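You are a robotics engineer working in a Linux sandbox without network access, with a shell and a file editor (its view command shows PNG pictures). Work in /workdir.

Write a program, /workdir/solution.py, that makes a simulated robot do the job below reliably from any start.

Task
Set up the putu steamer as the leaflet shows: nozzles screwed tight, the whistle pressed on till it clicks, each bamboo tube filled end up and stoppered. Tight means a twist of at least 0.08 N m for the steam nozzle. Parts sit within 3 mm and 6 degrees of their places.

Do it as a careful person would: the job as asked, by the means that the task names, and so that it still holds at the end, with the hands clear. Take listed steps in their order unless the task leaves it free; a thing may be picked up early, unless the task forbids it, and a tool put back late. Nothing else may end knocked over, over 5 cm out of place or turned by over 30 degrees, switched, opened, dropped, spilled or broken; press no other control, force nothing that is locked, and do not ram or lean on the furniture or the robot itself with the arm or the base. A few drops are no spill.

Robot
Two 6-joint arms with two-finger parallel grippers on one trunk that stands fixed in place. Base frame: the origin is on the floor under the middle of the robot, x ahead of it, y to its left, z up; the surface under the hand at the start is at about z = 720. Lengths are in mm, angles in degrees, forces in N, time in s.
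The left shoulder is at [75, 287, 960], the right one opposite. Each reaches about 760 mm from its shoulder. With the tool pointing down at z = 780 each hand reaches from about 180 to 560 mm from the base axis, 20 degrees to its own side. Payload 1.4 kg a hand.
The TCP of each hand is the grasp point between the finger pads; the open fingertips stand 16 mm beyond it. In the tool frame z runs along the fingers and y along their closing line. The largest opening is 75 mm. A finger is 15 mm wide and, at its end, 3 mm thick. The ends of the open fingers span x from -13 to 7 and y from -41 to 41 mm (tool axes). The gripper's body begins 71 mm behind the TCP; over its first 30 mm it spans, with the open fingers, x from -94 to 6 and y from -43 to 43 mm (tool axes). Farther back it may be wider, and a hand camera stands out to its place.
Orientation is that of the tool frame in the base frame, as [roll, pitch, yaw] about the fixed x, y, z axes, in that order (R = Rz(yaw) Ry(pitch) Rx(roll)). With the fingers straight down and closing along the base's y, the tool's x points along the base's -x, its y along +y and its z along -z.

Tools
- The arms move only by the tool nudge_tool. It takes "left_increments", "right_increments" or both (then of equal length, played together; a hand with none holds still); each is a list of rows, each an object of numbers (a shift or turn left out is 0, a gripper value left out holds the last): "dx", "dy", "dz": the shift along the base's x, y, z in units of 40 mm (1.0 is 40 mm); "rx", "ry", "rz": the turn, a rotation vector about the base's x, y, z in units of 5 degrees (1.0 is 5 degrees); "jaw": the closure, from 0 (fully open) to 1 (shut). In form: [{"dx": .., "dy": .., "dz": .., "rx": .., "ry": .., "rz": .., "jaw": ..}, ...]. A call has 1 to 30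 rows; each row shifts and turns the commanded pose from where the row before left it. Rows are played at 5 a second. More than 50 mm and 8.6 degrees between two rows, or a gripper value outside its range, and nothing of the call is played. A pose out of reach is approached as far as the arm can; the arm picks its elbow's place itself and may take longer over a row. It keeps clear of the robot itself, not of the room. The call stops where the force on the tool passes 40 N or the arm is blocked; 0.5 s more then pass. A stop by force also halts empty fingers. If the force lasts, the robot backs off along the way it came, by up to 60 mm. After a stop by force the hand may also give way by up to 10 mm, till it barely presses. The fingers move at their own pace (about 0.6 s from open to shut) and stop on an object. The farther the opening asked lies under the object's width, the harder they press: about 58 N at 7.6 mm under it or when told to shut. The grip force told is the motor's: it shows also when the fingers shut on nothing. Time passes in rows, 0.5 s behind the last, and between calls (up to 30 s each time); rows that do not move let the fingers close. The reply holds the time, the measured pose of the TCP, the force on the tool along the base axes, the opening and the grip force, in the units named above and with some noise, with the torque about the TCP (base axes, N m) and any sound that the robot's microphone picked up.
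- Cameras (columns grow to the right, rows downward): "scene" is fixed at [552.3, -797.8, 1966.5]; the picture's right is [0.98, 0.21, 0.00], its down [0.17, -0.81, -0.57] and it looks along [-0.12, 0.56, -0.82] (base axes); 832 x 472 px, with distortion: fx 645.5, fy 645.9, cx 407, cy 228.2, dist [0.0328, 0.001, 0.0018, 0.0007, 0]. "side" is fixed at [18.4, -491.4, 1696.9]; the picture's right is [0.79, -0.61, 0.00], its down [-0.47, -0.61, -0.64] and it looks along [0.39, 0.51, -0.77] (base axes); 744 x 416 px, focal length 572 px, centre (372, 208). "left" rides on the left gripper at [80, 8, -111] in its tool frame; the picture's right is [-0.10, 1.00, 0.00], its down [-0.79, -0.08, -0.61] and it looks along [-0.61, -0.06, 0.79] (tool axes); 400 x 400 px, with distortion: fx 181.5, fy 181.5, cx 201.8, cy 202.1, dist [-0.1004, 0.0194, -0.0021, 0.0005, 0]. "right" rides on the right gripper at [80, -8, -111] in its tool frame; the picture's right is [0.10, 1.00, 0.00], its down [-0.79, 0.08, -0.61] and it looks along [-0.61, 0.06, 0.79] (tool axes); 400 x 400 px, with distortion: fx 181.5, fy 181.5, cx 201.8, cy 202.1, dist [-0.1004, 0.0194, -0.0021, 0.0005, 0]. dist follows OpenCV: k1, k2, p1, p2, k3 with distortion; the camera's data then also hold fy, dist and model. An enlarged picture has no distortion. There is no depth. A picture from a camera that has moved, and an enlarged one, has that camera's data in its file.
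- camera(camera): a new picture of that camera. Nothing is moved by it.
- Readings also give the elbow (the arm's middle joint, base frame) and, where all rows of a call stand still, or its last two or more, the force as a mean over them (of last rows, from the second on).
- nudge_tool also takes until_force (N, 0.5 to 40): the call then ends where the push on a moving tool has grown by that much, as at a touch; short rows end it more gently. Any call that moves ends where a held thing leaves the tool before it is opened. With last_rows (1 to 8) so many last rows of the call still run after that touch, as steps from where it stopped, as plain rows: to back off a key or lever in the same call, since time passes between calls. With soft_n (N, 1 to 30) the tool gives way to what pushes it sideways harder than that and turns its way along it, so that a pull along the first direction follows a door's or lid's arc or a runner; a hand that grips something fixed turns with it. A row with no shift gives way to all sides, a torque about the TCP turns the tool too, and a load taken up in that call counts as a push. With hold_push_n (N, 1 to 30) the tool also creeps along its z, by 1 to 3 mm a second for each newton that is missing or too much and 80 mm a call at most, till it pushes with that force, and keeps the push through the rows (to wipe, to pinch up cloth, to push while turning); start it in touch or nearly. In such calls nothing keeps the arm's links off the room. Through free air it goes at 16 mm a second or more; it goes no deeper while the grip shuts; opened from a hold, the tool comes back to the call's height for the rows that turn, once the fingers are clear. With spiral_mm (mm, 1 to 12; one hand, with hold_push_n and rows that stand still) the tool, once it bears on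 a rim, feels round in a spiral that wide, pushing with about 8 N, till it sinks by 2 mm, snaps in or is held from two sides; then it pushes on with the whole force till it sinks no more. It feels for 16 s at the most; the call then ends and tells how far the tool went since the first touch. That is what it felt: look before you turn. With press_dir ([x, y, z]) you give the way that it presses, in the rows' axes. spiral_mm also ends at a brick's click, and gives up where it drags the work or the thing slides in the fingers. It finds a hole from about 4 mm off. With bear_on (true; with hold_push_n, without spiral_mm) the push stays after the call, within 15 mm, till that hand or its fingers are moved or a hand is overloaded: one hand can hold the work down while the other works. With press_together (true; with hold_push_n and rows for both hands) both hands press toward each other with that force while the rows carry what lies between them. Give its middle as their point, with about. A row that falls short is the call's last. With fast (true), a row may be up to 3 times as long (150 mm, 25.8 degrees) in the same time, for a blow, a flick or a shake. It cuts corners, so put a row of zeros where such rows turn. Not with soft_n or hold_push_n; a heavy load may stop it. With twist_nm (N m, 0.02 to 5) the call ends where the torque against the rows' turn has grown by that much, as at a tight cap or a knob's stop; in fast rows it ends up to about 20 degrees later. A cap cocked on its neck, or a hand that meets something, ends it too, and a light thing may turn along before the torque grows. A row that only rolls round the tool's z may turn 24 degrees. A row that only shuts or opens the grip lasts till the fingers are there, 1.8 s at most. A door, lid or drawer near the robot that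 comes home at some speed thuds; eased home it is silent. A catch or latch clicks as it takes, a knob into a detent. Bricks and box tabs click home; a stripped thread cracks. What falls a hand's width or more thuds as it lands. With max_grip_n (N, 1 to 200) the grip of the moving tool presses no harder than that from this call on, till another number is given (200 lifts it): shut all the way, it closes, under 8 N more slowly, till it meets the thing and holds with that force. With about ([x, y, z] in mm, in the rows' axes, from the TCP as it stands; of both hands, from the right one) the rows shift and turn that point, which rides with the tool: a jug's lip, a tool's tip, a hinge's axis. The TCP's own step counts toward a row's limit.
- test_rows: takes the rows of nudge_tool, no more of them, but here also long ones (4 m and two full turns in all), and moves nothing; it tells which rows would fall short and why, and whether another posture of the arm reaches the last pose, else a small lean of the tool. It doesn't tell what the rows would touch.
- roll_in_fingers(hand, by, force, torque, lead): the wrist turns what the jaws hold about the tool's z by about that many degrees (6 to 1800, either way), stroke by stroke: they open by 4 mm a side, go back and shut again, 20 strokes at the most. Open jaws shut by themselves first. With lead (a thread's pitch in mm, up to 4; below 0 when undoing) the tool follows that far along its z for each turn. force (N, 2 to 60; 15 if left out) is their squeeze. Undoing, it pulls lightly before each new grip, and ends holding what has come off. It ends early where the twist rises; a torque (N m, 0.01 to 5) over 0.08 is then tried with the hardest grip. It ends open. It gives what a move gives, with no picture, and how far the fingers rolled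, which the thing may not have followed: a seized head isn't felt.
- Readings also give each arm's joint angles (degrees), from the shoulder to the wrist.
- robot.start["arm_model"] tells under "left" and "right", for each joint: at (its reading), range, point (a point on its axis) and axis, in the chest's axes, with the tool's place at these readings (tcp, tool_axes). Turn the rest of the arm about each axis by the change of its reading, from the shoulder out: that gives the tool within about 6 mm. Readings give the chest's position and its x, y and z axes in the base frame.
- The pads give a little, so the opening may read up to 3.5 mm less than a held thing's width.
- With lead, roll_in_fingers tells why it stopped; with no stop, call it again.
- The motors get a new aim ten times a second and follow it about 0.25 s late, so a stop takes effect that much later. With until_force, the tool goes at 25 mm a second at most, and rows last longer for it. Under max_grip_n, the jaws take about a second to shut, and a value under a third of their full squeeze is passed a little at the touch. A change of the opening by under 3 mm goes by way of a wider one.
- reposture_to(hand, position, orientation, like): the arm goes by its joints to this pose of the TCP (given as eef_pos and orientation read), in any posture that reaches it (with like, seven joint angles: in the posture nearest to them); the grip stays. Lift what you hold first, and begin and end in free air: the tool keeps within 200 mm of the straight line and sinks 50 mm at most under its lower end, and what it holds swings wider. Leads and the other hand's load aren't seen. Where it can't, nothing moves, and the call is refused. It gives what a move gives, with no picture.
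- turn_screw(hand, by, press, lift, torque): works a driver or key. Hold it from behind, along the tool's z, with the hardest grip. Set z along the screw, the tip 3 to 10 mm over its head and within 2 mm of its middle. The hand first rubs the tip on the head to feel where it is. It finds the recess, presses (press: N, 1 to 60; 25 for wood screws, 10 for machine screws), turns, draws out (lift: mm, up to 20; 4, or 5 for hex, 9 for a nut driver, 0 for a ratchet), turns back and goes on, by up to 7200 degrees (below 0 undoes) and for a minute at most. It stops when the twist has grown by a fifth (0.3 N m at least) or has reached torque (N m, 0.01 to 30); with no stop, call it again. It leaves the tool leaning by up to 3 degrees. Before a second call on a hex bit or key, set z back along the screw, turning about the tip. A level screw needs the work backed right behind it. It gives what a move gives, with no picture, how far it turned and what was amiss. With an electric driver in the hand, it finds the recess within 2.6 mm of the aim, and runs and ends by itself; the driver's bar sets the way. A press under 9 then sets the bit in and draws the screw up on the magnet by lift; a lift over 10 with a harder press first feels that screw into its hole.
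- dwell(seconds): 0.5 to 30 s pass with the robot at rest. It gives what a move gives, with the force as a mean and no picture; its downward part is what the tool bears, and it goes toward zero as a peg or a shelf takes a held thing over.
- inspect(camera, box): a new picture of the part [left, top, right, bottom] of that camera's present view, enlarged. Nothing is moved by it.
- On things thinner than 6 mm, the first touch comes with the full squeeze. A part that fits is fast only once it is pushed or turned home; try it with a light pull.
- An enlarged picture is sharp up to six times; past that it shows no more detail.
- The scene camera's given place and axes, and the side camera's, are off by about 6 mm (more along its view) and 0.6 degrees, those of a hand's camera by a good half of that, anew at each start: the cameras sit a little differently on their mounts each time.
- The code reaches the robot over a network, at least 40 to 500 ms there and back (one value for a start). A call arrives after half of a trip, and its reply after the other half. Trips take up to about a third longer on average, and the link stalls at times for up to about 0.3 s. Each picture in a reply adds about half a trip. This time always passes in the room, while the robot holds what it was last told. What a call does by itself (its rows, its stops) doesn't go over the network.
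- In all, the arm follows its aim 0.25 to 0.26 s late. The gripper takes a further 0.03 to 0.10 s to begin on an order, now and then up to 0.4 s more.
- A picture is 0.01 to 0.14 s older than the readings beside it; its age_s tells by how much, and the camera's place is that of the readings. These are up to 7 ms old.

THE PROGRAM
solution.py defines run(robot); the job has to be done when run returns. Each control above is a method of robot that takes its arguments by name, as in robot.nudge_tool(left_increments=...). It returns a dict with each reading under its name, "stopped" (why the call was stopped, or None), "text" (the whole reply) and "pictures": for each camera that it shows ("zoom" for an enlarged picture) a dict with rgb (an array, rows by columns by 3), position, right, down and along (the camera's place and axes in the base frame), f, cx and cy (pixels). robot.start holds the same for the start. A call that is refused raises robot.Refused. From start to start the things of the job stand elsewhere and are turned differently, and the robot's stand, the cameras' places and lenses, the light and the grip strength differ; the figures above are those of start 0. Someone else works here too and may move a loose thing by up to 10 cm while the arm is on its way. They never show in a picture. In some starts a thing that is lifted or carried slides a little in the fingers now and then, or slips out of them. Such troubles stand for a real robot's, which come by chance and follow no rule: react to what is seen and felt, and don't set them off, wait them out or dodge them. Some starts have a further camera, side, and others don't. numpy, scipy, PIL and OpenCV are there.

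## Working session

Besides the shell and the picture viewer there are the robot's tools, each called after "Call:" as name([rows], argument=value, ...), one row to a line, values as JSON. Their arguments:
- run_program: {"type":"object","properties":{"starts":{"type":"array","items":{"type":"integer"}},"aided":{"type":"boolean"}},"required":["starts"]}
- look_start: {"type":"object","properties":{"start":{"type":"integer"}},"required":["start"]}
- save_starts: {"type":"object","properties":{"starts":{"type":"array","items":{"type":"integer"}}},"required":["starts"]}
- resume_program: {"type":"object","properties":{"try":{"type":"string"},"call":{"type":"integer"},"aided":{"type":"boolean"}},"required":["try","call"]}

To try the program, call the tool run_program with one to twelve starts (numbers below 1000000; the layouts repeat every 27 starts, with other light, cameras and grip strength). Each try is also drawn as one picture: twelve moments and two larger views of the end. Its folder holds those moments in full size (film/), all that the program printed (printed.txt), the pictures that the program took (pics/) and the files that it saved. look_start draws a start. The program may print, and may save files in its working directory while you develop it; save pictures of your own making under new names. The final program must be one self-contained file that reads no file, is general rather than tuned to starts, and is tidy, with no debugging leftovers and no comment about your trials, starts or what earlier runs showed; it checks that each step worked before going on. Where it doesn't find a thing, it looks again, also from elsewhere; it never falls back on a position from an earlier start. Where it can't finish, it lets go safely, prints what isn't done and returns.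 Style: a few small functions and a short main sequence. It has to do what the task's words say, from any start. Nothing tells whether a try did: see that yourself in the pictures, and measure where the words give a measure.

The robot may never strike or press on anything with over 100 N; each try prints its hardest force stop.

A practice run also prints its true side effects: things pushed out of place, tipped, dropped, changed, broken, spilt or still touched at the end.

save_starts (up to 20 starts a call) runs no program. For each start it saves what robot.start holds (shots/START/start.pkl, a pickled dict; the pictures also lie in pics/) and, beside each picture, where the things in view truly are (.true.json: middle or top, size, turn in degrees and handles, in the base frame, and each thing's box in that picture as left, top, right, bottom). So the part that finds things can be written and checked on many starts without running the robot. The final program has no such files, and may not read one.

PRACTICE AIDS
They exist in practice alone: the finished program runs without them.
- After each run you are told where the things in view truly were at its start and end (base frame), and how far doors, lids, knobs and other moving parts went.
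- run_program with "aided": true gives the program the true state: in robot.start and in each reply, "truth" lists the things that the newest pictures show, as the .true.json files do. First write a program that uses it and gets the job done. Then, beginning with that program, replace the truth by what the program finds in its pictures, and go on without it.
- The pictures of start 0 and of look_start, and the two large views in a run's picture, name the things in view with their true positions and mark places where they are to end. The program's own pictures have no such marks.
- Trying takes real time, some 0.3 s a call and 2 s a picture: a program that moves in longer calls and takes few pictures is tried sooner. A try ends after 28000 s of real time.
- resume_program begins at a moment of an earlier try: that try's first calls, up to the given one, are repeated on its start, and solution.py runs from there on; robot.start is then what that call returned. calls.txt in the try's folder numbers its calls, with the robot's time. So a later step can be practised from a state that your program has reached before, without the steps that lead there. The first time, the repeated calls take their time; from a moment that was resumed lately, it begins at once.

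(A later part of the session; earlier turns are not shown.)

```bash
cd /workdir; cat src/e_bench.py src/f_survey.py
```

```text
# ---------------------------------------------------------------- the bench

LOOKOUTS = [(320, 330, 0, 15), (380, 300, -25, 40), (400, 110, 35, 15), (380, 500, -35, 15), (480, 330, 0, -10)]
ARM_ERRORS = np.repeat([0.6, 3, 4, 1.5, 0.3], 3)
CLEARLY = 0.5                              # the share of an outline that counts as having seen it
STILL = spread(2, 0.5)                     # the doubt about a thing that was just measured,
STALE = spread((8, 8, 4), (0.5, 0.5, 2))   # measured a while ago or from afar,
MOVED = spread((50, 50, 4), (1, 1, 8))     # has been pushed,
LOOSE = spread(2.5, 3)                     # or is in the fingers


class Calibration:
    """Estimates both arms' errors from the steamer, which stands level however it is looked at."""

    def __init__(self, arms):
        self.arms, self.count = arms, {arm: 0 for arm in arms}
        self.state = np.r_[0, 0, TABLE, 0, np.zeros(30)]
        self.variance = np.diag(np.r_[999, 999, 1, 99, ARM_ERRORS, ARM_ERRORS] ** 2)

    def loosen(self, x=50, y=50, z=0.2, yaw=10):
        """Allows for the steamer having moved."""
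        self.variance += np.diag(np.r_[x, y, z, yaw, ARM_ERRORS / 30, ARM_ERRORS / 30] ** 2)

    def learn(self, arm, seen, middle, covariance):
        """Takes in a pose of the steamer as seen in the tool's frame."""
        q, play = arm.q, spread(0.8, 0.2, apply(arm.T @ seen, middle) - apply(arm.T, WRIST))
        known, measured = (inv(np.linalg.cholesky(c)) for c in (self.variance, covariance + play @ play.T))

        def misfit(state):
            for each, errors in zip(self.arms, state[4:].reshape(2, -1)):
                each.correct(errors)
            steamer = pose(state[:3], turn("z", state[3]))
            return np.r_[known @ (state - self.state), measured @ offset(steamer, arm.pose_at(q) @ seen, middle)]

        for _ in range(2):
            fit = least_squares(misfit, self.state, method="lm", xtol=1e-6)
            if fit.cost < 20:
                self.state, self.variance = fit.x, inv(fit.jac.T @ fit.jac)
                self.count[arm] += 1
                break
            self.loosen()
        misfit(self.state)


class Bench:
    """The arms and all that is known about the things on the table."""

    def __init__(self, robot):
        self.robot, self.arms = robot, [Arm(robot, "left"), Arm(robot, "right")]
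        self.calibration = Calibration(self.arms)
        self.things, self.steamer, self.landmark = [Thing("stand", pose())], [], None

    def other(self, arm):
        return self.arms[arm is self.arms[0]]

    def nearer(self, thing):
        return self.arms[int(thing.T[1, 3] < 0)]

    def loose(self, *kinds):
        return [t for t in self.things if t.kind in (kinds or HANDLING) and t not in self.steamer]

    def attach(self, part):
        """Counts a part to the steamer. The lid hides the boiler, and takes its role as the landmark."""
        self.steamer.append(part)
        if part.kind == "lid":
            self.landmark = part
            self.calibration.state[:3] += LID_SEAT
            self.calibration.loosen(2, 2, 1, 1)

    def place(self, thing, T):
        """Sets a thing's pose; with the landmark goes the whole steamer."""
        change = T @ inv(thing.T)
        for each in self.steamer if thing is self.landmark else [thing]:
            each.T = change @ each.T

    def ground(self):
        """Brings up what seems sunk into the table, along the line of sight, where a measurement is least sure."""
        for thing in self.loose("tray", *HANDLING):
            arm = self.nearer(thing)
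            ray = (arm.T @ arm.mount)[:3, 3] - thing.middle
            sunk = TABLE - apply(thing.levelled, thing.shape.corners)[:, 2].min()
            thing.T = pose(ray / ray[2] * max(sunk, 0)) @ thing.levelled

    def obstacles(self, arm, *but):
        return [t for t in self.things if t is not arm.load and t not in but] + [Thing("hand", self.other(arm).T)]

    def travel(self, arm, goal):
        if stopped := arm.follow(route(arm, goal, self.obstacles(arm))):
            raise Setback(f"the {arm.name} arm was stopped: {stopped}")

    def park(self, arm, lookout=LOOKOUTS[0]):
        x, y, heading, lean = lookout
        rest = tool((x, y * arm.side, 1000), heading * arm.side, lean)
        if norm(offset(arm.T, rest)) > 40:
            self.travel(arm, rest)
        if arm.width > 10:
            arm.jaws(3)

    def find_fingers(self, arm):
        """Measures how the hand's camera sits on its mount."""
        arm.jaws(75)
        view = arm.look(arm.T[:3, 3], 135)
        T, quality, _ = locate(arm.fingers, [view], arm.T, spread(6, 0.01))
        if quality < CLEARLY:
            raise Setback(f"the {arm.name} camera does not show the fingers")
        arm.mount = inv(T) @ view.T

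    def blockers(self, arm, but=None):
        return [(arm.fingers, arm.T), (SHAPES["wrist"], arm.T), (SHAPES["hand"], self.other(arm).T),
                *((t.shape, t.T) for t in self.things if t is not but)]

    def measure(self, arm, thing, doubt, views=()):
        """Takes a picture of a thing and fits its outline; gives the picture and the fit."""
        aim = spread(4, 3, thing.middle - arm.T[:3, 3]) * (0.1 + 3.0 ** -self.calibration.count[arm])
        S = np.linalg.cholesky(aim @ aim.T + doubt @ doubt.T)
        views = [arm.look(thing.middle, thing.shape.size + 20 + 2 * norm(S[:3])), *views]
        for view in views:
            view.blockers = self.blockers(arm, thing)
        expected = thing.T if thing is arm.load else thing.levelled
        return views[0], *locate(thing.shape, views, expected, S)

    def sight(self, arm, thing, doubt=STILL, views=()):
        """Brings a thing's pose up to date and gives the picture; a loose part that has gone is forgotten."""
        for wider in (1, 3):
            view, T, quality, covariance = self.measure(arm, thing, doubt * wider, views)
            if quality > CLEARLY:
                break
        else:
            if thing in self.loose() and thing is not arm.load:
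                self.things.remove(thing)
            raise Setback(f"the {thing.kind} is not where it was")
        seen = inv(arm.T) @ T
        if thing is self.landmark and not arm.load:
            depth = np.r_[thing.middle - view.T[:3, 3], ORIGIN] / 200
            self.calibration.learn(arm, seen, thing.shape.middle, covariance + np.outer(depth, depth))
        self.place(thing, arm.T @ seen)
        if thing is arm.load:
            arm.hold = seen
        return view

    def examine(self, arm, thing, inward, slope):
        """Sights a thing from nearby, looking so many degrees inward and down."""
        self.travel(arm, vantage(arm, thing.middle, -arm.side * inward, slope, self.obstacles(arm)))
        return self.sight(arm, thing, 2 * STALE)

    def recheck(self, arm, part):
        """Sights a loose part again if the hand's camera can see its place."""
        if View(self.robot.start["pictures"][arm.name], arm.T @ arm.mount,
                self.blockers(arm, part)).shows(part.shape, part.T):
            with suppress(Setback):
                self.sight(arm, part, STALE)


# ---------------------------------------------------------------- finding things

COUNTS = {"boiler": 1, "leaflet": 1, "tray": 2, "lid": 1, "nozzle": 3, "whistle": 1, "tube": 3, "stopper": 3}
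TOPPLED = {"nozzle": (90, 121), "whistle": (86, 180), "tube": (90, 180), "stopper": (124, 45, 180)}


def resting(kind, tilts, yaws=(0,)):
    """The poses of a thing that rests on the origin, tilted and turned by these angles."""
    shape = SHAPES[kind]
    turns = [turn("yz", angles) for angles in product(tilts, yaws)
             if kind not in TOPPLED or angles[0] % 180 or not angles[1]]
    return [pose(-np.r_[(R @ shape.middle)[:2], min(shape.corners @ R[2])], R) for R in turns]


def rests(kind, fallen):
    """Groups of poses in which a thing is looked for on a spot."""
    if kind in TOPPLED:
        return [resting(kind, [tip], range(0, 360, 15)) for tip in (0, *TOPPLED[kind]) if fallen or tip % 180 == 0]
    limit, step, heights = {"boiler": (90, 6, (-25, 0, 25)), "leaflet": (30, 3, [0]), "tray": (40, 4, [0]),
                            "lid": (180, 6, (4, 76) if fallen else [4])}[kind]
    return [[raised(T, height) for T in resting(kind, [0], range(-limit, limit, step)) for height in heights]]


def apart(thing, others):
    return all(norm(t.middle - thing.middle) > t.shape.size / 2.1 if t.kind == thing.kind
               else t.shape.distance(apply(inv(t.T), [thing.middle])) > 1 or thing.kind == "tray"
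               for t in others if t is not thing)


def sightings(bench, arm, kinds, fallen):
    """(quality, Thing) for what one hand's camera sees of these kinds, each looked at closely."""
    size = max(SHAPES[kind].size for kind in kinds)
    tile, guesses, seen = 200 if size < 100 else 380, [], []
    askew = (5, 5, 5) if "lid" in kinds else (2, 2, 4)
    corners = block(range(200, 800, tile), range(-100, 501, tile), [TABLE])
    centres = (corners + (tile / 2, tile / 2, 1)) * (1, arm.side, 1)
    if fallen and len(bench.steamer) > 1:
        centres = np.vstack([centres, apply(bench.landmark.T, [(0, 60, 0), (0, -60, 0)])])
    for centre in centres:
        view = arm.look(centre + (0, 0, SHAPES[kinds[0]].middle[2]), 1.3 * tile + size)
        view.blockers = bench.blockers(arm)
        for kind in kinds:
            for group in rests(kind, fallen):
                guesses += scan(kind, view, centre, tile, group, askew)
    for quality, thing in sorted(guesses, key=lambda guess: -guess[0]):
        rivals = [t for _, t in seen if t.kind == thing.kind and tilt(inv(t.T) @ thing.T) < 20]
        if quality > 0.4 and len(seen) < 4 + 6 * (len(kinds) - 1 + fallen) and apart(thing, bench.things + rivals):
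            view, thing.T, quality, _ = bench.measure(arm, thing, spread((8, 8, 5), askew))
            if thing.kind in MARKS and not view.tinted(thing):
                quality -= 0.08 if thing.kind == "tube" else 0.5
            seen.append((quality * view.shows(thing.shape, thing.T), thing))
    return seen


def search(bench, kinds, lookouts, fallen=False):
    """Looks from one place after another until all things of these kinds are known."""
    def missing():
        return [kind for kind in kinds if sum(t.kind == kind for t in bench.things) < COUNTS[kind]]

    for lookout in lookouts:
        if not missing():
            break
        for arm in bench.arms:
            bench.park(arm, lookout)
        seen = [found for arm in bench.arms for found in sightings(bench, arm, missing(), fallen)]
        for quality, thing in sorted(seen, key=lambda found: -found[0]):
            needed = 0.85 if thing.kind == "leaflet" else 0.62 if tilt(thing.T) < 20 else 0.7
            if quality > needed and thing.kind in missing() and apart(thing, bench.things):
                bench.things.append(thing)


def review(bench, kind):
    """Looks over the loose parts and searches for those that have gone, most thoroughly for this kind."""
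    for part in bench.loose():
        before = part.T
        bench.recheck(bench.nearer(part), part)
        if norm(offset(before, part.T)) < 10:
            part.T = before
    for part in bench.loose():
        if not apart(part, [t for t in bench.things if t.kind == part.kind]):
            bench.things.remove(part)
    search(bench, ["lid"], LOOKOUTS[:3])
    search(bench, TOPPLED, LOOKOUTS)
    search(bench, [kind], LOOKOUTS, fallen=True)


def size_up(bench, arm):
    """Measures the steamer from several sides, which also teaches the arm its errors."""
    calibration = bench.calibration
    for inward, slope in ((25, 55), (65, 45), (-15, 50), (25, 30)):
        try:
            bench.examine(arm, bench.landmark, inward, slope)
        except Setback:
            bench.park(arm)
            bench.sight(arm, bench.landmark, MOVED)
    bench.park(arm)
    bench.recheck(arm, bench.landmark)
    bench.place(bench.landmark, pose(calibration.state[:3], turn("z", calibration.state[3])))


def get_bearings(bench):
    """Finds the boiler, and the trays and the leaflet that the hands have to keep clear of."""
    for arm in bench.arms:
        bench.park(arm)
        bench.find_fingers(arm)
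    search(bench, ["boiler"], LOOKOUTS)
    if bench.things[-1].kind != "boiler":
        raise Setback("the boiler is not to be seen")
    bench.landmark = bench.things[-1]
    bench.attach(bench.landmark)
    for arm in bench.arms:
        size_up(bench, arm)
    search(bench, ["tray"], LOOKOUTS[:3])
    search(bench, ["leaflet"], LOOKOUTS[1:])
```

```bash
cd /workdir; cat src/a_geometry.py src/b_vision.py
```

```text
"""Sets up the putu steamer: lid, nozzles, whistle, bamboo tubes, stoppers.

Things are found and measured by fitting their outlines to the edges in pictures. Each arm
corrects its own readings from those fits, and a held part is steered to its place by sight.
Lengths are in mm and angles in degrees; a pose is a 4 x 4 matrix.
"""
from contextlib import suppress
from dataclasses import dataclass
from functools import cached_property, lru_cache
from itertools import product

import cv2
import numpy as np
from numpy.linalg import inv, norm
from scipy.ndimage import label, minimum_filter1d
from scipy.optimize import least_squares
from scipy.spatial import ConvexHull
from scipy.spatial.transform import Rotation

TABLE = 720.0
CLUTTER = TABLE + 70    # no loose part stands taller
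ORIGIN = np.zeros(3)
RNG = np.random.default_rng(0)


class Setback(Exception):
    """A step did not work out as it should."""


class Impasse(Exception):
    """The job cannot go on."""


# ---------------------------------------------------------------- poses

def turn(axes, angles):
    return Rotation.from_euler(axes, angles, degrees=True).as_matrix()


def pose(place=ORIGIN, axes=np.eye(3)):
    T = np.zeros(np.broadcast_shapes(np.shape(place)[:-1], np.shape(axes)[:-2]) + (4, 4))
    T[..., :3, :3], T[..., :3, 3], T[..., 3, 3] = axes, place, 1
    return T


def apply(T, points):
    return np.asarray(points) @ T[:3, :3].T + T[:3, 3]


def raised(T, height):
    return pose((0, 0, height)) @ T


def offset(A, B, point=ORIGIN):
    """The shift of a point riding on A, and the turn, that take A to B."""
    spin = Rotation.from_matrix(B[:3, :3] @ A[:3, :3].T).as_rotvec(degrees=True)
    return np.r_[apply(B, point) - apply(A, point), spin]


def nudged(T, step, point=ORIGIN):
    """T after such a shift and turn."""
    centre, R = apply(T, point), Rotation.from_rotvec(step[3:], degrees=True).as_matrix()
    return pose(centre + step[:3] - R @ centre, R) @ T


def bearing(vector):
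    return np.degrees(np.arctan2(vector[1], vector[0]))


def flat(vector):
    """The level direction in which a vector points."""
    return turn("z", bearing(vector))[:, 0]


def tilt(T):
    return np.degrees(np.arccos(np.clip(T[2, 2], -1, 1)))


def spread(mm, degrees, lever=ORIGIN):
    """Likely errors of a pose, one a column; the turns act on it through a lever."""
    S = np.diag(np.r_[np.ones(3) * mm, np.ones(3) * degrees])
    S[:3, 3:] = np.cross(np.radians(S[3:, 3:]), lever).T
    return S


# ---------------------------------------------------------------- shapes

class Shape:
    """A body made of convex pieces, each given by its corners."""

    def __init__(self, *pieces, step=2.5, creases=True, shown=lambda a, b: True):
        self.planes, edges = [], []
        for corners in pieces:
            hull = ConvexHull(corners)
            faces = hull.equations
            self.planes.append(np.unique(faces.round(6), axis=0))
            for i, j in np.argwhere(hull.neighbors > np.arange(len(faces))[:, None]):
                normals = faces[i, :3], faces[hull.neighbors[i, j], :3]
                a, b = corners[np.delete(hull.simplices[i], j)]
                if np.dot(*normals) < 0.9999 and shown(a, b):
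                    n = max(1, round(norm(b - a) / step))
                    edges += [(a + (b - a) * (k + 0.5) / n, (b - a) / n, *normals) for k in range(n)]
        self.points, self.tangents, *self.normals = np.array(edges).transpose(1, 0, 2)
        self.sharp = creases & ((self.normals[0] * self.normals[1]).sum(1) < 0.7)
        self.corners = np.vstack(pieces)
        self.middle = (self.corners.min(0) + self.corners.max(0)) / 2
        self.size = 2 * norm(self.corners - self.middle, axis=1).max()

    def hides(self, points, eye, grown=-0.05):
        """For each point, whether the body stands between it and the eye."""
        hidden = np.zeros(len(points), bool)
        for faces in self.planes:
            rate = (eye - points) @ faces[:, :3].T + 1e-9
            t = (grown - points @ faces[:, :3].T - faces[:, 3]) / rate
            hidden |= np.where(rate < 0, t, 0).max(1, initial=0) < np.where(rate > 0, t, 1).min(1, initial=1)
        return hidden

    def outline(self, eye):
        """Indices of the edge points that the eye sees as silhouette or crease."""
        one, other = (((eye - self.points) * n).sum(1) > 0 for n in self.normals)
        i = np.flatnonzero((one != other) | (one & self.sharp))
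        return i[~self.hides(self.points[i], eye)]

    def distance(self, points):
        """How far these points are from the body, at least."""
        gaps = norm(points - self.middle, axis=-1) - self.size / 2
        near = gaps < 80
        gaps[near] = np.min([(points[near] @ faces[:, :3].T + faces[:, 3]).max(1) for faces in self.planes], 0)
        return gaps


def lathe(*profile, at=ORIGIN, sides=40):
    """Corners of a round piece with this profile of (radius, height) pairs."""
    a = np.arange(sides) * 2 * np.pi / sides
    ring = np.c_[np.cos(a), np.sin(a), 0 * a] * (1 + (np.pi / sides) ** 2 / 4)
    return np.vstack([ring * r + (0, 0, z) for r, z in profile]) + at


def dome(radius, top, fillet):
    return [(radius - fillet * (1 - np.cos(a)), top - fillet * (1 - np.sin(a)))
            for a in np.radians([0, 30, 60, 90])]


def disc(radius, height, sides=40):
    return lathe((radius, height), (radius, height + 0.02), sides=sides)


def block(xs, ys, zs):
    return np.array(list(product(xs, ys, zs)), float)


def slab(half_x, half_y, zs, fillet):
    return np.vstack([lathe(*[(fillet, z) for z in zs], sides=12,
                            at=(i * (half_x - fillet), j * (half_y - fillet), 0))
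                      for i, j in product((1, -1), repeat=2)])


@lru_cache
def fingers(opening):
    """Both fingers in the tool's frame."""
    cuts = [block((-5.3, 5.2), (0, 2.6), [14.2]), block((-31.4, 6.1), (1.1, 7.4), [-14.8]),
            block((-46.7, 7.5), (1.7, 13), [-31.8]), block((-88, 9), (2.5, 24), [-52])]
    pieces = [(np.vstack(pair) + (0, opening / 2, 0)) * (1, side, 1)
              for side in (1, -1) for pair in zip(cuts, cuts[1:])]
    return Shape(*pieces, block((-94, 9), (-45, 45), (-90, -52)), step=1.5, creases=False,
                 shown=lambda a, b: min(a[2], b[2]) > -40 and (a[2] != b[2] or a[2] > 0))


STUDS = [(-28, 70, 0), (-28, 0, 0), (-28, -70, 0)]
PIPE = (36, -86, 0)
LID_SEAT = (0, 0, 83)
STOPPER_SEAT = (0, 0, 56)
HANDLE = np.array([30, 0, 32])
SHAPES = {
    "boiler": Shape(slab(64, 109.3, (1, 79.6), 2),
                    *[block((65.1 * side, 65.2 * side), (-60, 60), (25, 55)) for side in (1, -1)], step=4),
    "lid": Shape(block((-68, 68), (-113, 113), (-3, 0)), block((-62, 62), (-107, 107), (-10.5, -3)),
                 *[lathe((3.8, 0), (3.8, 8.5), (2.9, 10), at=stud, sides=16) for stud in STUDS],
                 lathe((4, 0), (4, 11), (3, 12), at=PIPE, sides=16),
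                 *[lathe((5.5, 0), (5.5, 26), at=(30, y, 0), sides=16) for y in (45, -45)],
                 lathe((5.5, -39), (5.5, 39), sides=16) @ turn("x", 90) + HANDLE,
                 shown=lambda a, b: min(a[2], b[2]) < 20 or norm(a - b) > 10),
    "nozzle": Shape(lathe((12.95, 0), (12.95, 12)), lathe((9, 12), (4.45, 26), sides=24), disc(2.5, 26, 12)),
    "whistle": Shape(lathe((9, 0), (9, 28)), lathe((11, 27.8), *dome(11, 36, 3)), disc(4, 36, 16)),
    "tube": Shape(lathe((19, 0), (19, 64)), lathe((19.4, 17.5), (19.4, 21)), disc(14, 64), disc(14, -0.02)),
    "stopper": Shape(lathe((12, 0), (12, 8)), lathe((20, 8), *dome(20, 14, 1)),
                     lathe((7, 14), (7, 22), sides=24), lathe((9, 22), *dome(9, 32, 2.8), sides=24)),
    "tray": Shape(*[block((84 * side, 87.5 * side), (-163, 163), (0, 12)) for side in (1, -1)],
                  *[block((-80, 80), (166.5 * side, 170 * side), (0, 12)) for side in (1, -1)],
                  step=6, creases=False, shown=lambda a, b: (abs(a + b) >= (175, 340, 99)).any()),
    "leaflet": Shape(np.array([(x, y, z) for x, z in ((0, 0), (150, 260), (220, 0)) for y in (-210.0, 210.0)]),
                     step=6, shown=lambda a, b: max(a[0], b[0]) < 200),
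    "stand": Shape(block((-90, 182), (-450, 450), (805, 862)), step=99),
    "wrist": Shape(block((-90, 0), (-35, 35), (-270, -90)), step=99),
    "hand": Shape(np.vstack([block((-6, 6), (-14, 14), [14]), block((-94, 10), (-50, 50), [-55])]),
                  block((-98, 10), (-50, 50), (-270, -55)), block((10, 100), (-20, 20), (-135, -100)), step=99),
}


GREEN, RED = (1.08, 1, 1.15), (1, 1.45, 1.3)    # how much the colour's own channel exceeds each of the three
MARKS = {
    "boiler": (block((-65.3, 65.3), range(-55, 56, 10), range(28, 53, 4)), GREEN),
    "tray": (block((-78, 78), range(-150, 151, 20), [5]), RED),
    "tube": (lathe((3, 64), (6, 64), (9, 64), (12, 64), sides=10), GREEN),
}


@dataclass(eq=False)
class Thing:
    kind: str
    T: np.ndarray
    tried: tuple = ()    # the closing lines of grasps that went wrong

    @property
    def shape(self):
        return SHAPES[self.kind]

    @property
    def middle(self):
        return apply(self.T, self.shape.middle)

    @property
    def levelled(self):
        """The pose, set upright if it is nearly so."""
        if tilt(self.T) > (3 if self.kind == "lid" else 10):
            return self.T
        return nudged(self.T, np.r_[ORIGIN, np.degrees(np.cross(self.T[:3, 2], (0, 0, 1)))], self.shape.middle)


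# ---------------------------------------------------------------- pictures

def camera_pose(picture):
    axes = np.array([picture["right"], picture["down"], picture["along"]]).T
    return pose(picture["position"], Rotation.from_matrix(axes).as_matrix())


def enlarged(robot, camera, point, size):
    """A picture of a ball of this size round a point given in the camera's frame."""
    lens = robot.start["pictures"][camera]
    limits = np.array(lens["rgb"].shape[1::-1])
    k1, k2 = lens.get("dist", (0, 0))[:2]
    ray = point[:2] / max(point[2], 1)
    centre = ray * (1 + k1 * ray @ ray + k2 * (ray @ ray) ** 2) * lens["f"] + (lens["cx"], lens["cy"])
    half = np.clip(size / 2 / max(point[2], 1) * lens["f"], limits.min() / 12, limits.min() / 2)
    centre = np.clip(centre, half, limits - half)
    box = np.r_[centre - half, centre + half].round().astype(int).tolist()
    return robot.inspect(camera=camera, box=box)["pictures"]["zoom"]


class View:
    """A picture without distortion, its camera's pose, and the (shape, pose) pairs in the way."""

    def __init__(self, picture, T, blockers=()):
        self.rgb, self.f, self.T, self.blockers = picture["rgb"], picture["f"], T, list(blockers)
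        self.centre = np.array([picture["cx"], picture["cy"]]) - 0.5
        self.size = np.array(self.rgb.shape[1::-1])

    def project(self, points):
        p = (points - self.T[:3, 3]) @ self.T[:3, :3]
        return p[..., :2] / np.maximum(p[..., 2:], 1) * self.f + self.centre

    def sees(self, points):
        pixels = self.project(points)
        seen = ((pixels > 3) & (pixels < self.size - 4)).all(1)
        for shape, T in self.blockers:
            seen[seen] = ~shape.hides(apply(inv(T), points[seen]), apply(inv(T), self.T[:3, 3]), 0.4)
        return seen

    def shows(self, shape, T):
        """Whether enough of a body's outline is in sight to tell it by."""
        i = shape.outline(apply(inv(T), self.T[:3, 3]))
        lengths = norm(shape.tangents[i], axis=1)
        return lengths @ self.sees(apply(T, shape.points[i])) > min(0.6 * lengths.sum(), 600)

    def tinted(self, thing):
        """Whether a thing shows its colour: the boiler's label, a tray's floor, a tube's filling."""
        marks, tint = MARKS[thing.kind]
        points = apply(thing.T, marks[~thing.shape.hides(marks, apply(inv(thing.T), self.T[:3, 3]))])
        x, y = self.project(points[self.sees(points)]).round().astype(int).T
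        colours = (cv2.blur(self.rgb, (3, 3))[y, x] + 12.0) * tint
        return np.sum(colours.argmax(1) == np.argmin(tint)) > 0.15 * len(x)

    @cached_property
    def slopes(self):
        """Gradients of brightness and of two colour contrasts, in units of the picture's grain."""
        image = cv2.GaussianBlur(np.sqrt(self.rgb.astype(np.float32) + 4), (0, 0), 0.9)
        image = image @ np.float32([[1, 1, 1], [1, -1, 0], [0.5, 0.5, -1]]).T
        dx, dy = cv2.Scharr(image, -1, 1, 0), cv2.Scharr(image, -1, 0, 1)
        grain = np.percentile(np.hypot(dx, dy)[::3, ::3], 40, axis=(0, 1))
        grain = np.float32(np.maximum(grain, (1.2, 0.5, 0.5)))
        return dx / grain, dy / grain

    @cached_property
    def edge_distances(self):
        """For eight directions, how far each pixel is from an edge that runs that way."""
        best = np.hypot(*self.slopes).argmax(2)[..., None]
        dx, dy = (np.take_along_axis(slope, best, 2)[..., 0] for slope in self.slopes)
        edge = cv2.Canny(np.int16(dx * 50), np.int16(dy * 50), 160, 250, L2gradient=True) > 0
        way = np.arctan2(dy, dx) * 8 / np.pi
        return np.array([cv2.distanceTransform(np.uint8(~(edge & (abs((way - k + 4) % 8 - 4) < 1))),
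                                               cv2.DIST_L2, 3) for k in range(8)]).clip(0, 99)

    def outline(self, shape, T):
        """Visible edge points: places, normals in the picture, weights, and pixel motion per nudge."""
        i = shape.outline(apply(inv(T), self.T[:3, 3]))
        i = i[self.sees(apply(T, shape.points[i]))]
        points = apply(T, shape.points[i])
        pixels = self.project(points)
        along = (self.project(points + 0.01 * shape.tangents[i] @ T[:3, :3].T) - pixels) * 100
        length = norm(along, axis=1) + 1e-9
        moves = [*np.eye(3), *(np.cross(np.radians(a), points - apply(T, shape.middle)) for a in np.eye(3))]
        motion = np.stack([self.project(points + 0.01 * move) - pixels for move in moves], 2) * 100
        return points, along[:, ::-1] * (1, -1) / length[:, None], np.minimum(length / 8, 1), motion

    def closeness(self, pixels, normals, blur):
        """From 0 to 1, how near these pixels lie to edges with these normals."""
        way = np.round(np.arctan2(normals[:, 1], normals[:, 0]) * 8 / np.pi).astype(int) % 8
        x, y = np.moveaxis(np.clip(pixels + 0.5, 0, self.size - 1).astype(int), -1, 0)
        return np.exp(-0.5 * (self.edge_distances[way, y, x] / blur) ** 2)

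    def crossings(self, pixels, normals, reach):
        """Where, and how clearly, edges cross the normals within reach of these pixels."""
        steps = np.arange(-reach - 1.0, reach + 2)
        line = pixels[:, None] + steps[:, None] * normals[:, None]
        aside = (normals[:, ::-1] * (1, -1))[:, None]
        slope = np.mean([np.stack([cv2.remap(s, np.float32(line + k * aside), None, cv2.INTER_LINEAR)
                                   for s in self.slopes], -1) for k in (-1.5, 0, 1.5)], 0)
        across = norm((slope * normals[:, None, None]).sum(-1), axis=-1)
        a, b, c = across[:, :-2], across[:, 1:-1], across[:, 2:]
        peak = (b > a) & (b >= c) & ((slope[:, 1:-1] ** 2).sum((2, 3)) < 1.3 * b * b + 2)
        return steps[1:-1] + peak * 0.5 * (c - a) / np.maximum(2 * b - a - c, 1e-6), peak * b**4 / (b**4 + 81)


def rough_fit(shape, view, T, S):
    """The pose within the errors S of T whose outline lies nearest to the picture's edges."""
    points, normals, weights, motion = view.outline(shape, T)
    if weights.sum() < 3:
        return T
    some = slice(None, None, len(points) // 150 + 1)
    pixels, normals, weights, motion = view.project(points[some]), normals[some], weights[some], motion[some] @ S
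    power, ways = np.linalg.eigh(np.einsum("nik,nil->kl", motion, motion) / len(motion))
    tries = np.vstack([np.zeros(6), RNG.normal(size=(2500, 6))])
    for blur in np.geomspace(max(np.sqrt(power.sum()) / 6, 2), 1.5, 6):
        score = view.closeness(pixels + (motion @ tries.T).transpose(2, 0, 1), normals, blur) @ weights
        best = tries[np.argsort(0.004 * (tries**2).sum(1) - score / weights.sum())[:30]]
        scatter = RNG.normal(size=(600, 6)) * np.minimum(0.4, 0.6 * blur / np.sqrt(abs(power) + 1e-9))
        tries = np.vstack([best, np.repeat(best, 20, 0) + scatter @ ways.T])
    return nudged(T, S @ best[0], shape.middle)


def fine_fit(shape, views, T, expected, S):
    """The pose near T that fits the edges best, the share of its outline found, and its covariance."""
    prior = inv(S @ S.T)
    for blur in (3, 2, 1.2, 0.8):
        found = []
        for view in views:
            points, normals, weights, motion = view.outline(shape, T)
            if len(points):
                found.append((np.einsum("ni,nik->nk", normals, motion), weights,
                              *view.crossings(view.project(points), normals, int(3 * blur) + 1)))
        if not found:
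            return T, 0.0, S @ S.T
        motion, weights, places, clarity = (np.concatenate(x) for x in zip(*found))
        step, strayed = np.zeros(6), offset(expected, T, shape.middle)
        for _ in range(6):
            pull = clarity * np.exp(-0.5 * ((places - (motion @ step)[:, None]) / blur) ** 2)
            share = weights / (pull.sum(1) + 0.3) / (2 * blur) ** 2
            firmness = motion.T @ (motion * (share * pull.sum(1))[:, None]) + prior
            step = np.linalg.solve(firmness, motion.T @ (share * (pull * places).sum(1)) - prior @ strayed)
        T = nudged(T, step, shape.middle)
    hits = (clarity * np.exp(-0.5 * ((places - (motion @ step)[:, None]) / 1.2) ** 2)).max(1)
    return T, hits @ weights / (weights.sum() + 2), inv(firmness)


def locate(shape, views, expected, S):
    """As fine_fit, begun both at the expected pose and at the result of a wider search."""
    starts = [expected] + [rough_fit(shape, views[0], expected, S * k) for k in (0.6, 1.2)]
    return max((fine_fit(shape, views, T, expected, S) for T in starts),
               key=lambda fit: fit[1] - 0.003 * norm(inv(S) @ offset(expected, fit[0], shape.middle)) ** 2)


def sweep(shape, view, T, cell):
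    """The best shift of T within a square of the table, and how well the outline matches there."""
    if not view.shows(shape, T):
        return 0.0, T
    points, normals, weights, motion = view.outline(shape, T)
    some = np.searchsorted(weights.cumsum(), np.linspace(0, weights.sum(), 60, endpoint=False))
    line = np.linspace(-cell / 2, cell / 2, 27)
    shifts = block(line, line, [0])
    blur = max(1.5, norm(motion[0, :, :2]) * cell / 50)
    scores = view.closeness(view.project(points[some] + shifts[:, None]), normals[some], blur).mean(1)
    return scores.max(), pose(shifts[scores.argmax()]) @ T


def scan(kind, view, centre, tile, rests, askew):
    """(quality, Thing) for the likeliest places of a thing that rests on a square tile of the table."""
    shape, line = SHAPES[kind], np.array([-1, 0, 1]) * tile / 3
    cells = pose(centre + block(line, line, [0]))
    hits = [sweep(shape, view, cell @ rest, tile / 3) for cell, rest in product(cells, rests)]
    best = sorted(hits, key=lambda hit: -hit[0])[:4]
    fits = [locate(shape, [view], T, spread(2 + shape.size / 60, askew)) for score, T in best if score > 0.4]
    return [(quality, Thing(kind, T)) for T, quality, _ in fits]
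```

```bash
cd /workdir; cat src/c_arm.py src/d_plan.py; cat tools/tail.py; cat tools/lg.sh; cat tools/show.py
```

```text
# ---------------------------------------------------------------- arms

LINKS = np.array([264, 252.24, 74])
ELBOW = 13.76
WRIST = np.array([-44, 0, -166.3])
PAD = np.array([2, 0, 12])      # where the fingers hold a small part,
DEEP = np.array([-9, 0, -7])    # and where the lid's handle
DOWN = np.diag([-1.0, 1, -1])
AHEAD = np.array([0, 25, 95, 60, 0, 0])
LOWEST = np.array([-130, -80, 22, -87, -85, -116])
HIGHEST = np.array([130, 115, 168, 87, 85, 116])


def forward(base, q):
    """Tool poses from joint angles: swing, shoulder, elbow, and the wrist's pitch, tilt and roll."""
    slopes = np.radians(np.cumsum(q[..., 1:4], -1) - (0, ELBOW, 0))
    swing, out = np.radians(q[..., 0]), 20 + np.sin(slopes) @ LINKS
    axes = turn("ZY", np.stack([q[..., 0], q[..., 1:4].sum(-1) - 180], -1)) @ turn("XZ", q[..., 4:]) @ DOWN
    wrist = np.stack([out * np.cos(swing), out * np.sin(swing), np.cos(slopes) @ LINKS], -1)
    return pose(base + wrist - axes @ WRIST, axes)


def backward(base, T, straightest=0.992):
    """Joint angles for tool poses; for a pose out of reach, those of the arm stretched toward it."""
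    upper, fore, last = LINKS
    x, y, z = (T[..., :3, :3] @ WRIST + T[..., :3, 3] - base).T
    swing = np.arctan2(y, x)
    level = turn("zy", np.degrees([-swing, 0 * swing]).T) @ T[..., :3, :3] @ DOWN
    pitch, side, roll = Rotation.from_matrix(level).as_euler("YXZ").T
    out, up = np.hypot(x, y) - 20 + last * np.sin(pitch), z + last * np.cos(pitch)
    bend = np.arccos(np.clip((out**2 + up**2 - upper**2 - fore**2) / (2 * upper * fore), -1, straightest))
    shoulder = np.arctan2(out, up) - np.arctan2(fore * np.sin(bend), upper + fore * np.cos(bend))
    elbow = bend + np.radians(ELBOW)
    return np.degrees([swing, shoulder, elbow, pitch + np.pi - shoulder - elbow, side, roll]).T


def tool(place, heading, lean):
    """The tool's pose with the fingers leaning from straight down toward a heading."""
    return pose(place, turn("ZY", (heading, -lean)) @ DOWN)


class Arm:
    """One arm. Its poses are true ones: the readings corrected by what its camera has shown."""

    def __init__(self, robot, name):
        self.robot, self.name, self.side = robot, name, 1 if name == "left" else -1
        self.base = np.array([60, 300 * self.side, 960])
        self.load, self.hold, self.heard = None, pose(), ""
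        self.correct(np.zeros(15))
        self.note(robot.start)
        self.mount = self.given_mount = inv(self.reading) @ camera_pose(robot.start["pictures"][name])

    def correct(self, errors):
        """Sets the errors of the six joints, of the place of a tool held straight ahead, and of the tool itself."""
        drift = (forward(self.base, AHEAD + errors[:6]) - forward(self.base, AHEAD))[:3, 3]
        self.zeros, self.foot, self.flange = errors[:6], self.base + errors[6:9] - drift, nudged(pose(), errors[9:])

    def pose_at(self, q):
        return forward(self.foot, q + self.zeros) @ self.flange

    def joints_for(self, T):
        return backward(self.foot, T @ inv(self.flange)) - self.zeros

    @property
    def q(self):
        return backward(self.base, self.reading, straightest=1)

    @property
    def T(self):
        return self.pose_at(self.q)

    @property
    def fingers(self):
        return fingers(round(self.width))

    def note(self, reply):
        self.reading = pose(reply[f"{self.name}_eef_pos"], turn("xyz", reply[f"{self.name}_orientation"]))
        self.width, self.weight = reply[f"{self.name}_width"], -reply[f"{self.name}_contact_force"][2]
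        self.heard += str(reply.get("heard") or "")
        if self.load:
            self.load.T = self.T @ self.hold

    def send(self, rows, **options):
        try:
            reply = self.robot.nudge_tool(**{f"{self.name}_increments": rows + [{}, {}]}, **options)
        except self.robot.Refused as refusal:
            raise Setback(f"a move of the {self.name} arm was refused") from refusal
        self.note(reply)
        if self.load and self.width < 6:
            raise Setback(f"the {self.load.kind} slipped out of the fingers")
        return reply["stopped"]

    def look(self, point, size):
        """A view of a ball of this size from the hand's camera, once the arm has come to rest."""
        for _ in range(4):
            picture = enlarged(self.robot, self.name, apply(inv(self.T @ self.mount), point), size)
            before, self.reading = self.reading, camera_pose(picture) @ inv(self.given_mount)
            if norm(offset(before, self.reading) / np.repeat((2.5, 0.4), 3)) < 1:
                break
            self.send([{}] * 4)
        return View(picture, self.T @ self.mount)

    def follow(self, postures, **options):
        """Goes through these joint angles, one a row; tells why it was stopped, if it was."""
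        path = [self.reading, *forward(self.base, postures)]
        rows = [dict(zip(("dx", "dy", "dz", "rx", "ry", "rz"), (offset(A, B) / np.repeat((40, 5), 3)).tolist()))
                for A, B in zip(path, path[1:])]
        for i in range(0, len(rows), 28):
            if stopped := self.send(rows[i:i + 28], **options):
                return stopped
        return None

    def glide(self, goal, pace=12.0, **options):
        """Moves straight to a pose, by so many mm a row."""
        step = offset(self.T, goal, PAD)
        n = int(max(norm(step[:3]) / pace, norm(step[3:]) / 5)) + 1
        return self.follow(self.joints_for(np.array([nudged(self.T, step * (i + 1) / n, PAD) for i in range(n)])),
                           **options)

    def settle(self, goal):
        """Moves to a near pose, arriving from above so that the joints' friction always acts alike."""
        above, there = self.joints_for(np.array([raised(goal, 6), goal]))
        rows = int(norm(offset(self.T, raised(goal, 6))) / 6) + 1
        self.follow(np.vstack([np.linspace(self.q, above, rows + 1)[1:],
                               there + np.outer((1, 0.6, 0.3, 0.12, 0), above - there)]), until_force=15)

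    def touch_down(self, depth):
        """Sinks until something bears the tool, which should be at this depth; then it no longer presses."""
        floor = self.T[2, 3] - depth
        for force in (5, 6, 8, 10):
            before = self.T[2, 3]
            self.glide(raised(self.T, min(floor - before, 0) - 8), 0.8, until_force=force)
            if self.T[2, 3] < floor + 2.5 or (self.T[2, 3] > before - 1 and force > 5):
                break

    def press(self, force, **options):
        self.send([{}] * 8, hold_push_n=force, press_dir=[0, 0, -1], **options)
        self.glide(raised(self.T, -8), 0.8, until_force=1)

    def jaws(self, opening, force=200):
        for _ in range(6):
            before = self.width
            self.send([{"jaw": float(np.clip(1 - opening / 75, 0, 1))}], max_grip_n=force)
            if min(abs(self.width - opening), abs(self.width - before)) < 1:
                break


# ---------------------------------------------------------------- planning

@dataclass
class Handling:
    height: float    # where the pads hold the part
    width: float
    force: float
    hover: float     # how far the hand keeps off before it takes the part and after it lets go
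    entry: float     # the part's height over its place when it meets what it goes on,
    slips_to: float  # and when it has slid on as far as it does by itself
    aims: tuple = ((-0.8, 0), (-2, 0), (0.4, 0), (-3.2, 0), (1.6, 0))    # (farther, aside) for each try


HANDLING = {
    "lid": Handling(32, 11, 58, 50, 11, 0, tuple(sorted(product((0, -3, 3), repeat=2), key=norm))),
    "nozzle": Handling(8.5, 26, 28, 45, 10, 4),
    "whistle": Handling(27, 22, 40, 40, 12, 0),
    "tube": Handling(42, 38, 25, 50, 12, 0),
    "stopper": Handling(24.5, 18, 30, 35, 8, 0),
}
EASY = 0.3    # a carry of less merit is at the edge of what the arms can do
SPINS = pose(axes=turn("zy", block(range(0, 360, 10), [0], [0])[:, :2]))


def hand_balls(opening):
    """Balls (x, y, z, radius) in the tool's frame that hold the fingers, the gripper and its camera."""
    finger = [(0, 1, 10.5, 4), (0, 1, 3, 5), (2, 3, -8, 6), (-16, 3, -8, 6), *product((0, -19, -38), [6], [-27], [9])]
    return np.array([*[(x, side * (y + opening / 2), z, r) for x, y, z, r in finger for side in (1, -1)],
                     *product((-10, -44, -78), (-36, 0, 36), [-64], [23]),
                     *product((-22, -66), (-20, 20), (-100, -140), [38]),
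                     (-44, 0, -190, 55), (-44, 0, -240, 55),
                     (20, 0, -114, 19), (50, 0, -116, 19), (79, 0, -125, 26)])


def clearance(poses, balls, obstacles, floor=TABLE):
    """For each tool pose, how far these balls stay from the floor and the obstacles."""
    centres = np.einsum("pij,nj->pni", poses[:, :3, :3], balls[:, :3]) + poses[:, None, :3, 3]
    gaps = [thing.shape.distance(apply(inv(thing.T), centres)) for thing in obstacles]
    return (np.min([centres[..., 2] - floor, *gaps], 0) - balls[:, 3]).min(1)


def backed(T, distance):
    """The tool drawn back as nearly upward as it can be without moving along the closing line."""
    closing = T[..., :3, 1]
    way = (0, 0, 1) - closing * closing[..., 2:]
    return pose(way / (norm(way, axis=-1, keepdims=True) + 1e-9) * distance) @ T


def leeway(arm, poses):
    """Near 1 for poses well within the joints' ranges, below 0 for those outside."""
    q = arm.joints_for(poses)
    margins = np.c_[q - LOWEST, HIGHEST - q, (arm.side * q[:, 0] + 75) / 2]
    margins[:, 2] *= abs(margins[:, 2]) / 68    # the last degrees of the elbow add hardly any reach
    return np.tanh(margins.min(1) / 10)


def comfort(arm, poses, kind, obstacles):
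    """For tool poses at a part: up to 1 where there is room to work, below 0 where there is none."""
    handling, worst = HANDLING[kind], np.ones(len(poses))
    balls = np.vstack([hand_balls(handling.width + 18), hand_balls(handling.width + 3)[:2]])
    for T in (poses, backed(poses, handling.hover)):
        worst = np.minimum(worst, leeway(arm, T))
        free = worst > 0
        worst[free] = np.minimum(worst[free], (clearance(T[free], balls, obstacles) + 2) / 9)
    return worst


def in_sight(arm, poses, point, obstacles):
    eyes = (poses @ arm.mount)[:, :3, 3]
    points = np.tile(point, (len(eyes), 1))
    return ~np.any([t.shape.hides(apply(inv(t.T), points), apply(inv(t.T), eyes), 4) for t in obstacles
                    if t.shape.distance(apply(inv(t.T), points[:1])) > 4], 0)


def grips(kind):
    """(tool pose in the part's frame, how awkward that is) for each way to hold a part."""
    if kind == "lid":
        return [(pose(HANDLE, turn("y", -roll)) @ tool(ORIGIN, heading, lean) @ pose(-DEEP), (roll + abs(lean)) / 400)
                for roll in range(0, 51, 10) for heading in (-90, 90) for lean in (-15, 0, 15, 30)]
    return [(tool((0, 0, HANDLING[kind].height), 0, lean) @ pose(-PAD), abs(lean - 30) / 300)
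            for lean in (*range(-130, 20, 10), *range(20, 70, 5), 47, 52, 53, *range(70, 101, 10))]


def stance(arm, part, grip, obstacles, sweep=1):
    """The best turn of a part's pose about its own axis for this grip, and how good it is."""
    turned = part.T @ (SPINS[:1] if part.kind == "lid" else SPINS)
    poses = turned @ grip
    room = comfort(arm, poses, part.kind, obstacles)
    merit = np.max([minimum_filter1d(room, n, mode="wrap") * n / sweep for n in (sweep, sweep // 2 + 1)], 0)
    if merit.max() > 0:
        merit *= 1 - abs(arm.joints_for(poses)[:, 5]) / 1000
        merit *= np.where(in_sight(arm, poses, part.middle, obstacles), 1, 0.5)
        for line in part.tried:
            merit *= 1 - 0.7 * (poses[:, :3, 1] @ line) ** 12
    return merit.max(), turned[merit.argmax()]


@dataclass
class Leg:
    """One carry of a part: by which arm and grip, from which pose to which."""
    merit: float
    part: Thing
    arm: Arm
    grip: np.ndarray
    source: np.ndarray
    target: np.ndarray


def best_leg(arms, part, target, things, sweep=1):
    legs, placed, obstacles = [], Thing(part.kind, target), [t for t in things if t is not part]
    for arm, (grip, awkward) in product(arms, grips(part.kind)):
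        taking, start = stance(arm, part, grip, obstacles)
        putting, end = stance(arm, placed, grip, obstacles, sweep) if taking > 0 else (taking, target)
        legs.append(Leg(min(taking, putting) * (1 - awkward), part, arm, grip, start, end))
    return max(legs, key=lambda leg: leg.merit)


def vantage(arm, point, heading, slope, obstacles):
    """A free pose from which the hand's camera looks at a point, as near as can be from this direction."""
    choices = block(range(-90, 91, 15), (-15, 0, 15, 30), (260, 320, 380, 440))
    poses = []
    for aside, steeper, distance in choices:
        T = tool(ORIGIN, heading + aside, 70 - slope - steeper)
        eye = point - turn("ZY", (heading + aside, slope + steeper)) @ (distance, 0, 0)
        poses.append(pose(eye - (T @ arm.mount)[:3, 3]) @ T)
    poses = np.array(poses)
    room = clearance(poses, hand_balls(75), obstacles, CLUTTER)
    merit = np.minimum(np.minimum(leeway(arm, poses), room / 40), 0.8)
    return poses[np.argmax(3 * merit + in_sight(arm, poses, point, obstacles) - abs(choices) @ (0.005, 0.01, 0.002))]


def between(arm, stops):
    """Joint angles from stop to stop, in steps that make one row each."""
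    postures = []
    for a, b in zip(stops, stops[1:]):
        poses = forward(arm.base, np.linspace(a, b, 7))
        steps = np.array([offset(A, B) for A, B in zip(poses, poses[1:])])
        n = int(6 * max(norm(steps[:, :3], axis=1).max() / 30, norm(steps[:, 3:], axis=1).max() / 7)) + 1
        postures += list(np.linspace(a, b, n + 1)[1:])
    return np.array(postures)


def route(arm, goal, obstacles):
    """Joint angles along the lowest arch to the goal that keeps well clear of everything."""
    balls = hand_balls(arm.width)
    if arm.load:
        skin = apply(arm.hold, arm.load.shape.points[::9])
        balls = np.vstack([balls, np.c_[skin, np.zeros(len(skin))]])
    routes = []
    for top, drawn_in in product(range(800, 1040, 20), (0, 80)):
        ends = [pose((-drawn_in, 0, max(top - T[2, 3], 0))) @ T for T in (arm.T, goal)]
        stops = [arm.q, *np.clip(arm.joints_for(np.array([*ends, goal])), LOWEST, HIGHEST)]
        rise, cross, sink = (clearance(arm.pose_at(np.linspace(a, b, n)), balls, obstacles, floor)
                             for a, b, n, floor in zip(stops, stops[1:], (8, 40, 8), (TABLE, CLUTTER, TABLE)))
        room = min(cross.min(), rise.min() + max(25 - rise[0], 0), sink.min() + max(25 - sink[-1], 0))
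        routes.append((min(room, 22) - top / 100 - drawn_in / 20, stops))
        if room > 22:
            break
    return between(arm, max(routes, key=lambda r: r[0])[1])



# ---- dev hooks
import pickle, time, traceback, os, sys
sys.path.insert(0,'/workdir/tools')
from dbg import draw
np.set_printoptions(precision=1,suppress=True,linewidth=190)
_F=None; _N=[0]; _FITS=[]; _TRUTH=[]; _MV=[]
def log(*a): print(_N[0],*a,file=_F,flush=True)
class Spy:
    def __init__(s,r): s.r=r; s.start=r.start; s.Refused=r.Refused
    def __getattr__(s,name):
        def call(**k):
            r=getattr(s.r,name)(**k); _N[0]+=1
            if 'truth' in r and name in('inspect','camera'): _TRUTH[:]=r['truth']
            if name=='nudge_tool':
                h='left' if 'left_increments' in k else 'right'; rows=k[h+'_increments']
                _MV.append((_N[0],h,k,{a:b for a,b in r.items() if a not in('pictures','truth')}))
                d=np.array([[x.get(a,0) for a in('dx','dy','dz','rx','ry','rz')] for x in rows]).sum(0)*np.repeat((40,5),3)
                extra={a[-24:]:(b[11:70] if a=='stopped' else b) for a,b in r.items() if b is not None and not a.startswith(('left_','right_','chest','stopped in')) and 'joints allow' not in a and a not in('text','clock','pictures','truth')}
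                log(f"  mv {h[0]} n{len(rows)} {d} {' '.join(f'{a[:5]}={b}' for a,b in k.items() if 'incr' not in a and a!='press_dir')} -> {np.array(r[h+'_eef_pos'])} F{np.array(r.get(h+'_mean force',r[h+'_contact_force']))} M{list(map(float,r[h+'_wrist_torque']))} w{r[h+'_width']} g{r[h+'_gripper_force']} t{r['clock']:.0f}",extra or '')
            return r
        return call
_locate=locate
def locate(shape,views,expected,S):
    T,q,c=_locate(shape,views,expected,S)
    if sys._getframe(1).f_code.co_name not in('scan','<listcomp>'):
        kind=([k for k,v in SHAPES.items() if v is shape]+['fingers'])[0]; v=views[0]
        tr=[t for t in _TRUTH if t['name'].endswith(kind) and norm(np.array(t['centre'])-apply(T,shape.middle))<30]
        log(f" see {kind} q{q:.2f} at{T[:3,3]} tilt{tilt(T):.1f} d{offset(expected,T,shape.middle)} sd{np.sqrt(np.diag(c))[:3]}",*[(t['centre'],t['yaw'],t['tilt']) for t in tr])
        os.makedirs('fit',exist_ok=True); cv2.imwrite(f'fit/{_N[0]:04d}_{kind}.jpg',draw(v,[(shape,T)],1,f'{_N[0]} {kind} {q:.2f}',gamma=.8))
        _FITS.append((_N[0],kind,dict(rgb=v.rgb,f=v.f,cx=v.centre[0]+.5,cy=v.centre[1]+.5),v.T,[(([k for k,x in SHAPES.items() if x is s]+[round(2*abs(s.corners[0,1]))])[0],B) for s,B in v.blockers],expected,S,T,q,tr))
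    return T,q,c
_learn=Calibration.learn
def _l(s,arm,*a):
    _learn(s,arm,*a); log(f'   learn {s.count[arm]}',s.state[:4],s.state[4:].reshape(2,-1)[arm.side<0 and 1 or 0])
Calibration.learn=_l
_plan=plan
def plan(bench,kind,target):
    leg=_plan(bench,kind,target); log(f'PLAN {kind} {leg.arm.name} lean {180-tilt(leg.grip):.0f} merit {leg.merit:.2f}',leg.source[:3,3],leg.target[:3,3]); return leg
_is_on=is_on
def is_on(part,target,above):
    r=_is_on(part,target,above)
    if above<3: log('AFTER',part.kind,offset(target,part.T),r)
    return r
_swing=swing
def swing(arm,axis,angle,*a,**k):
    h=bearing(arm.T[:3,1]); r=_swing(arm,axis,angle,*a,**k)
    if k: log('STROKE',round(angle),round((bearing(arm.T[:3,1])-h+180)%360-180),bool(r))
    return r
_glide=Arm.glide
def _g(s,goal,pace=12.,**k):
    if pace==3: log('MISSED',s.load.kind)
    return _glide(s,goal,pace,**k)
Arm.glide=_g
_print=print
def print(*a,**k):
    _print(*a,**k)
    if not k: log('PRINT',*a)
TR=[]
_s=sightings
def sightings(bench,arm,*a):
    seen=_s(bench,arm,*a)
    def err(t): return min([norm(t.middle-o.middle) for o in TR if o.kind==t.kind],default=-1)
    log('SEEN',arm.name[0],*[f"{t.kind[:2]}{q:.2f}({err(t):.0f})" if err(t)<(60 if t.kind=='boiler' else 20) else f"[{t.kind[:2]}{q:.2f}]" for q,t in seen if q>.45]); return seen
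def true_things(tr):
    out={}
    for t in tr:
        k=t['name'].split()[-1]; T=pose([*t['centre'][:2],t['foot_top_z'][0]+(10.5 if k=='lid' else 0)],turn('z',t['yaw']+90))
        if k=='leaflet': T=T@pose((-96,0,0))
        if k in SHAPES: out[(k,tuple(t['centre']))]=Thing(k,T)
    return list(out.values())
_run=globals().get('run')
def run(robot):
    global _F
    _F=open('log.txt','w'); TR[:]=true_things(robot.start.get('truth',[]))
    try: globals().get('experiment',_run)(Spy(robot))
    except Exception: log(traceback.format_exc())
    finally: pickle.dump(({a:b for a,b in robot.start.items() if a!='pictures'},_MV),open('moves.pkl','wb')); pickle.dump(_FITS,open('fits.pkl','wb')); log('END cpu',time.process_time())
#!/bin/bash
# lg.sh run from to [width]
awk -v a=$2 -v b=$3 '$1>=a && $1<=b' /workdir/runs/$1/log.txt | grep -v learn | sed "s/ M\[[^]]*\]//; s/ sd\[[^]]*\]//; s/  */ /g; s/ -\?0\. -\?0\. -\?0\. \?\]/]/; s/{'stopped': 'row \([0-9]*\) ([a-z ]*): the force on the tool changed.*/STOP\1/; s/ t[0-9]* / /; s/ g[0-9.]* / /" | cut -c1-${4:-150}
import sys,glob,os
from mont import mont
if os.path.exists('v/a.png'): os.remove('v/a.png')
out=[]
for a in sys.argv[1:]:
    if not a.isdigit(): fs=sorted(glob.glob(glob.glob(f'runs/{a}')[0]+'/fit/*.jpg'))
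    else: out.append(min(fs,key=lambda f:abs(int(os.path.basename(f)[:4])-int(a))))
mont(out,4,'v/a.png',0.9,label=False)
```

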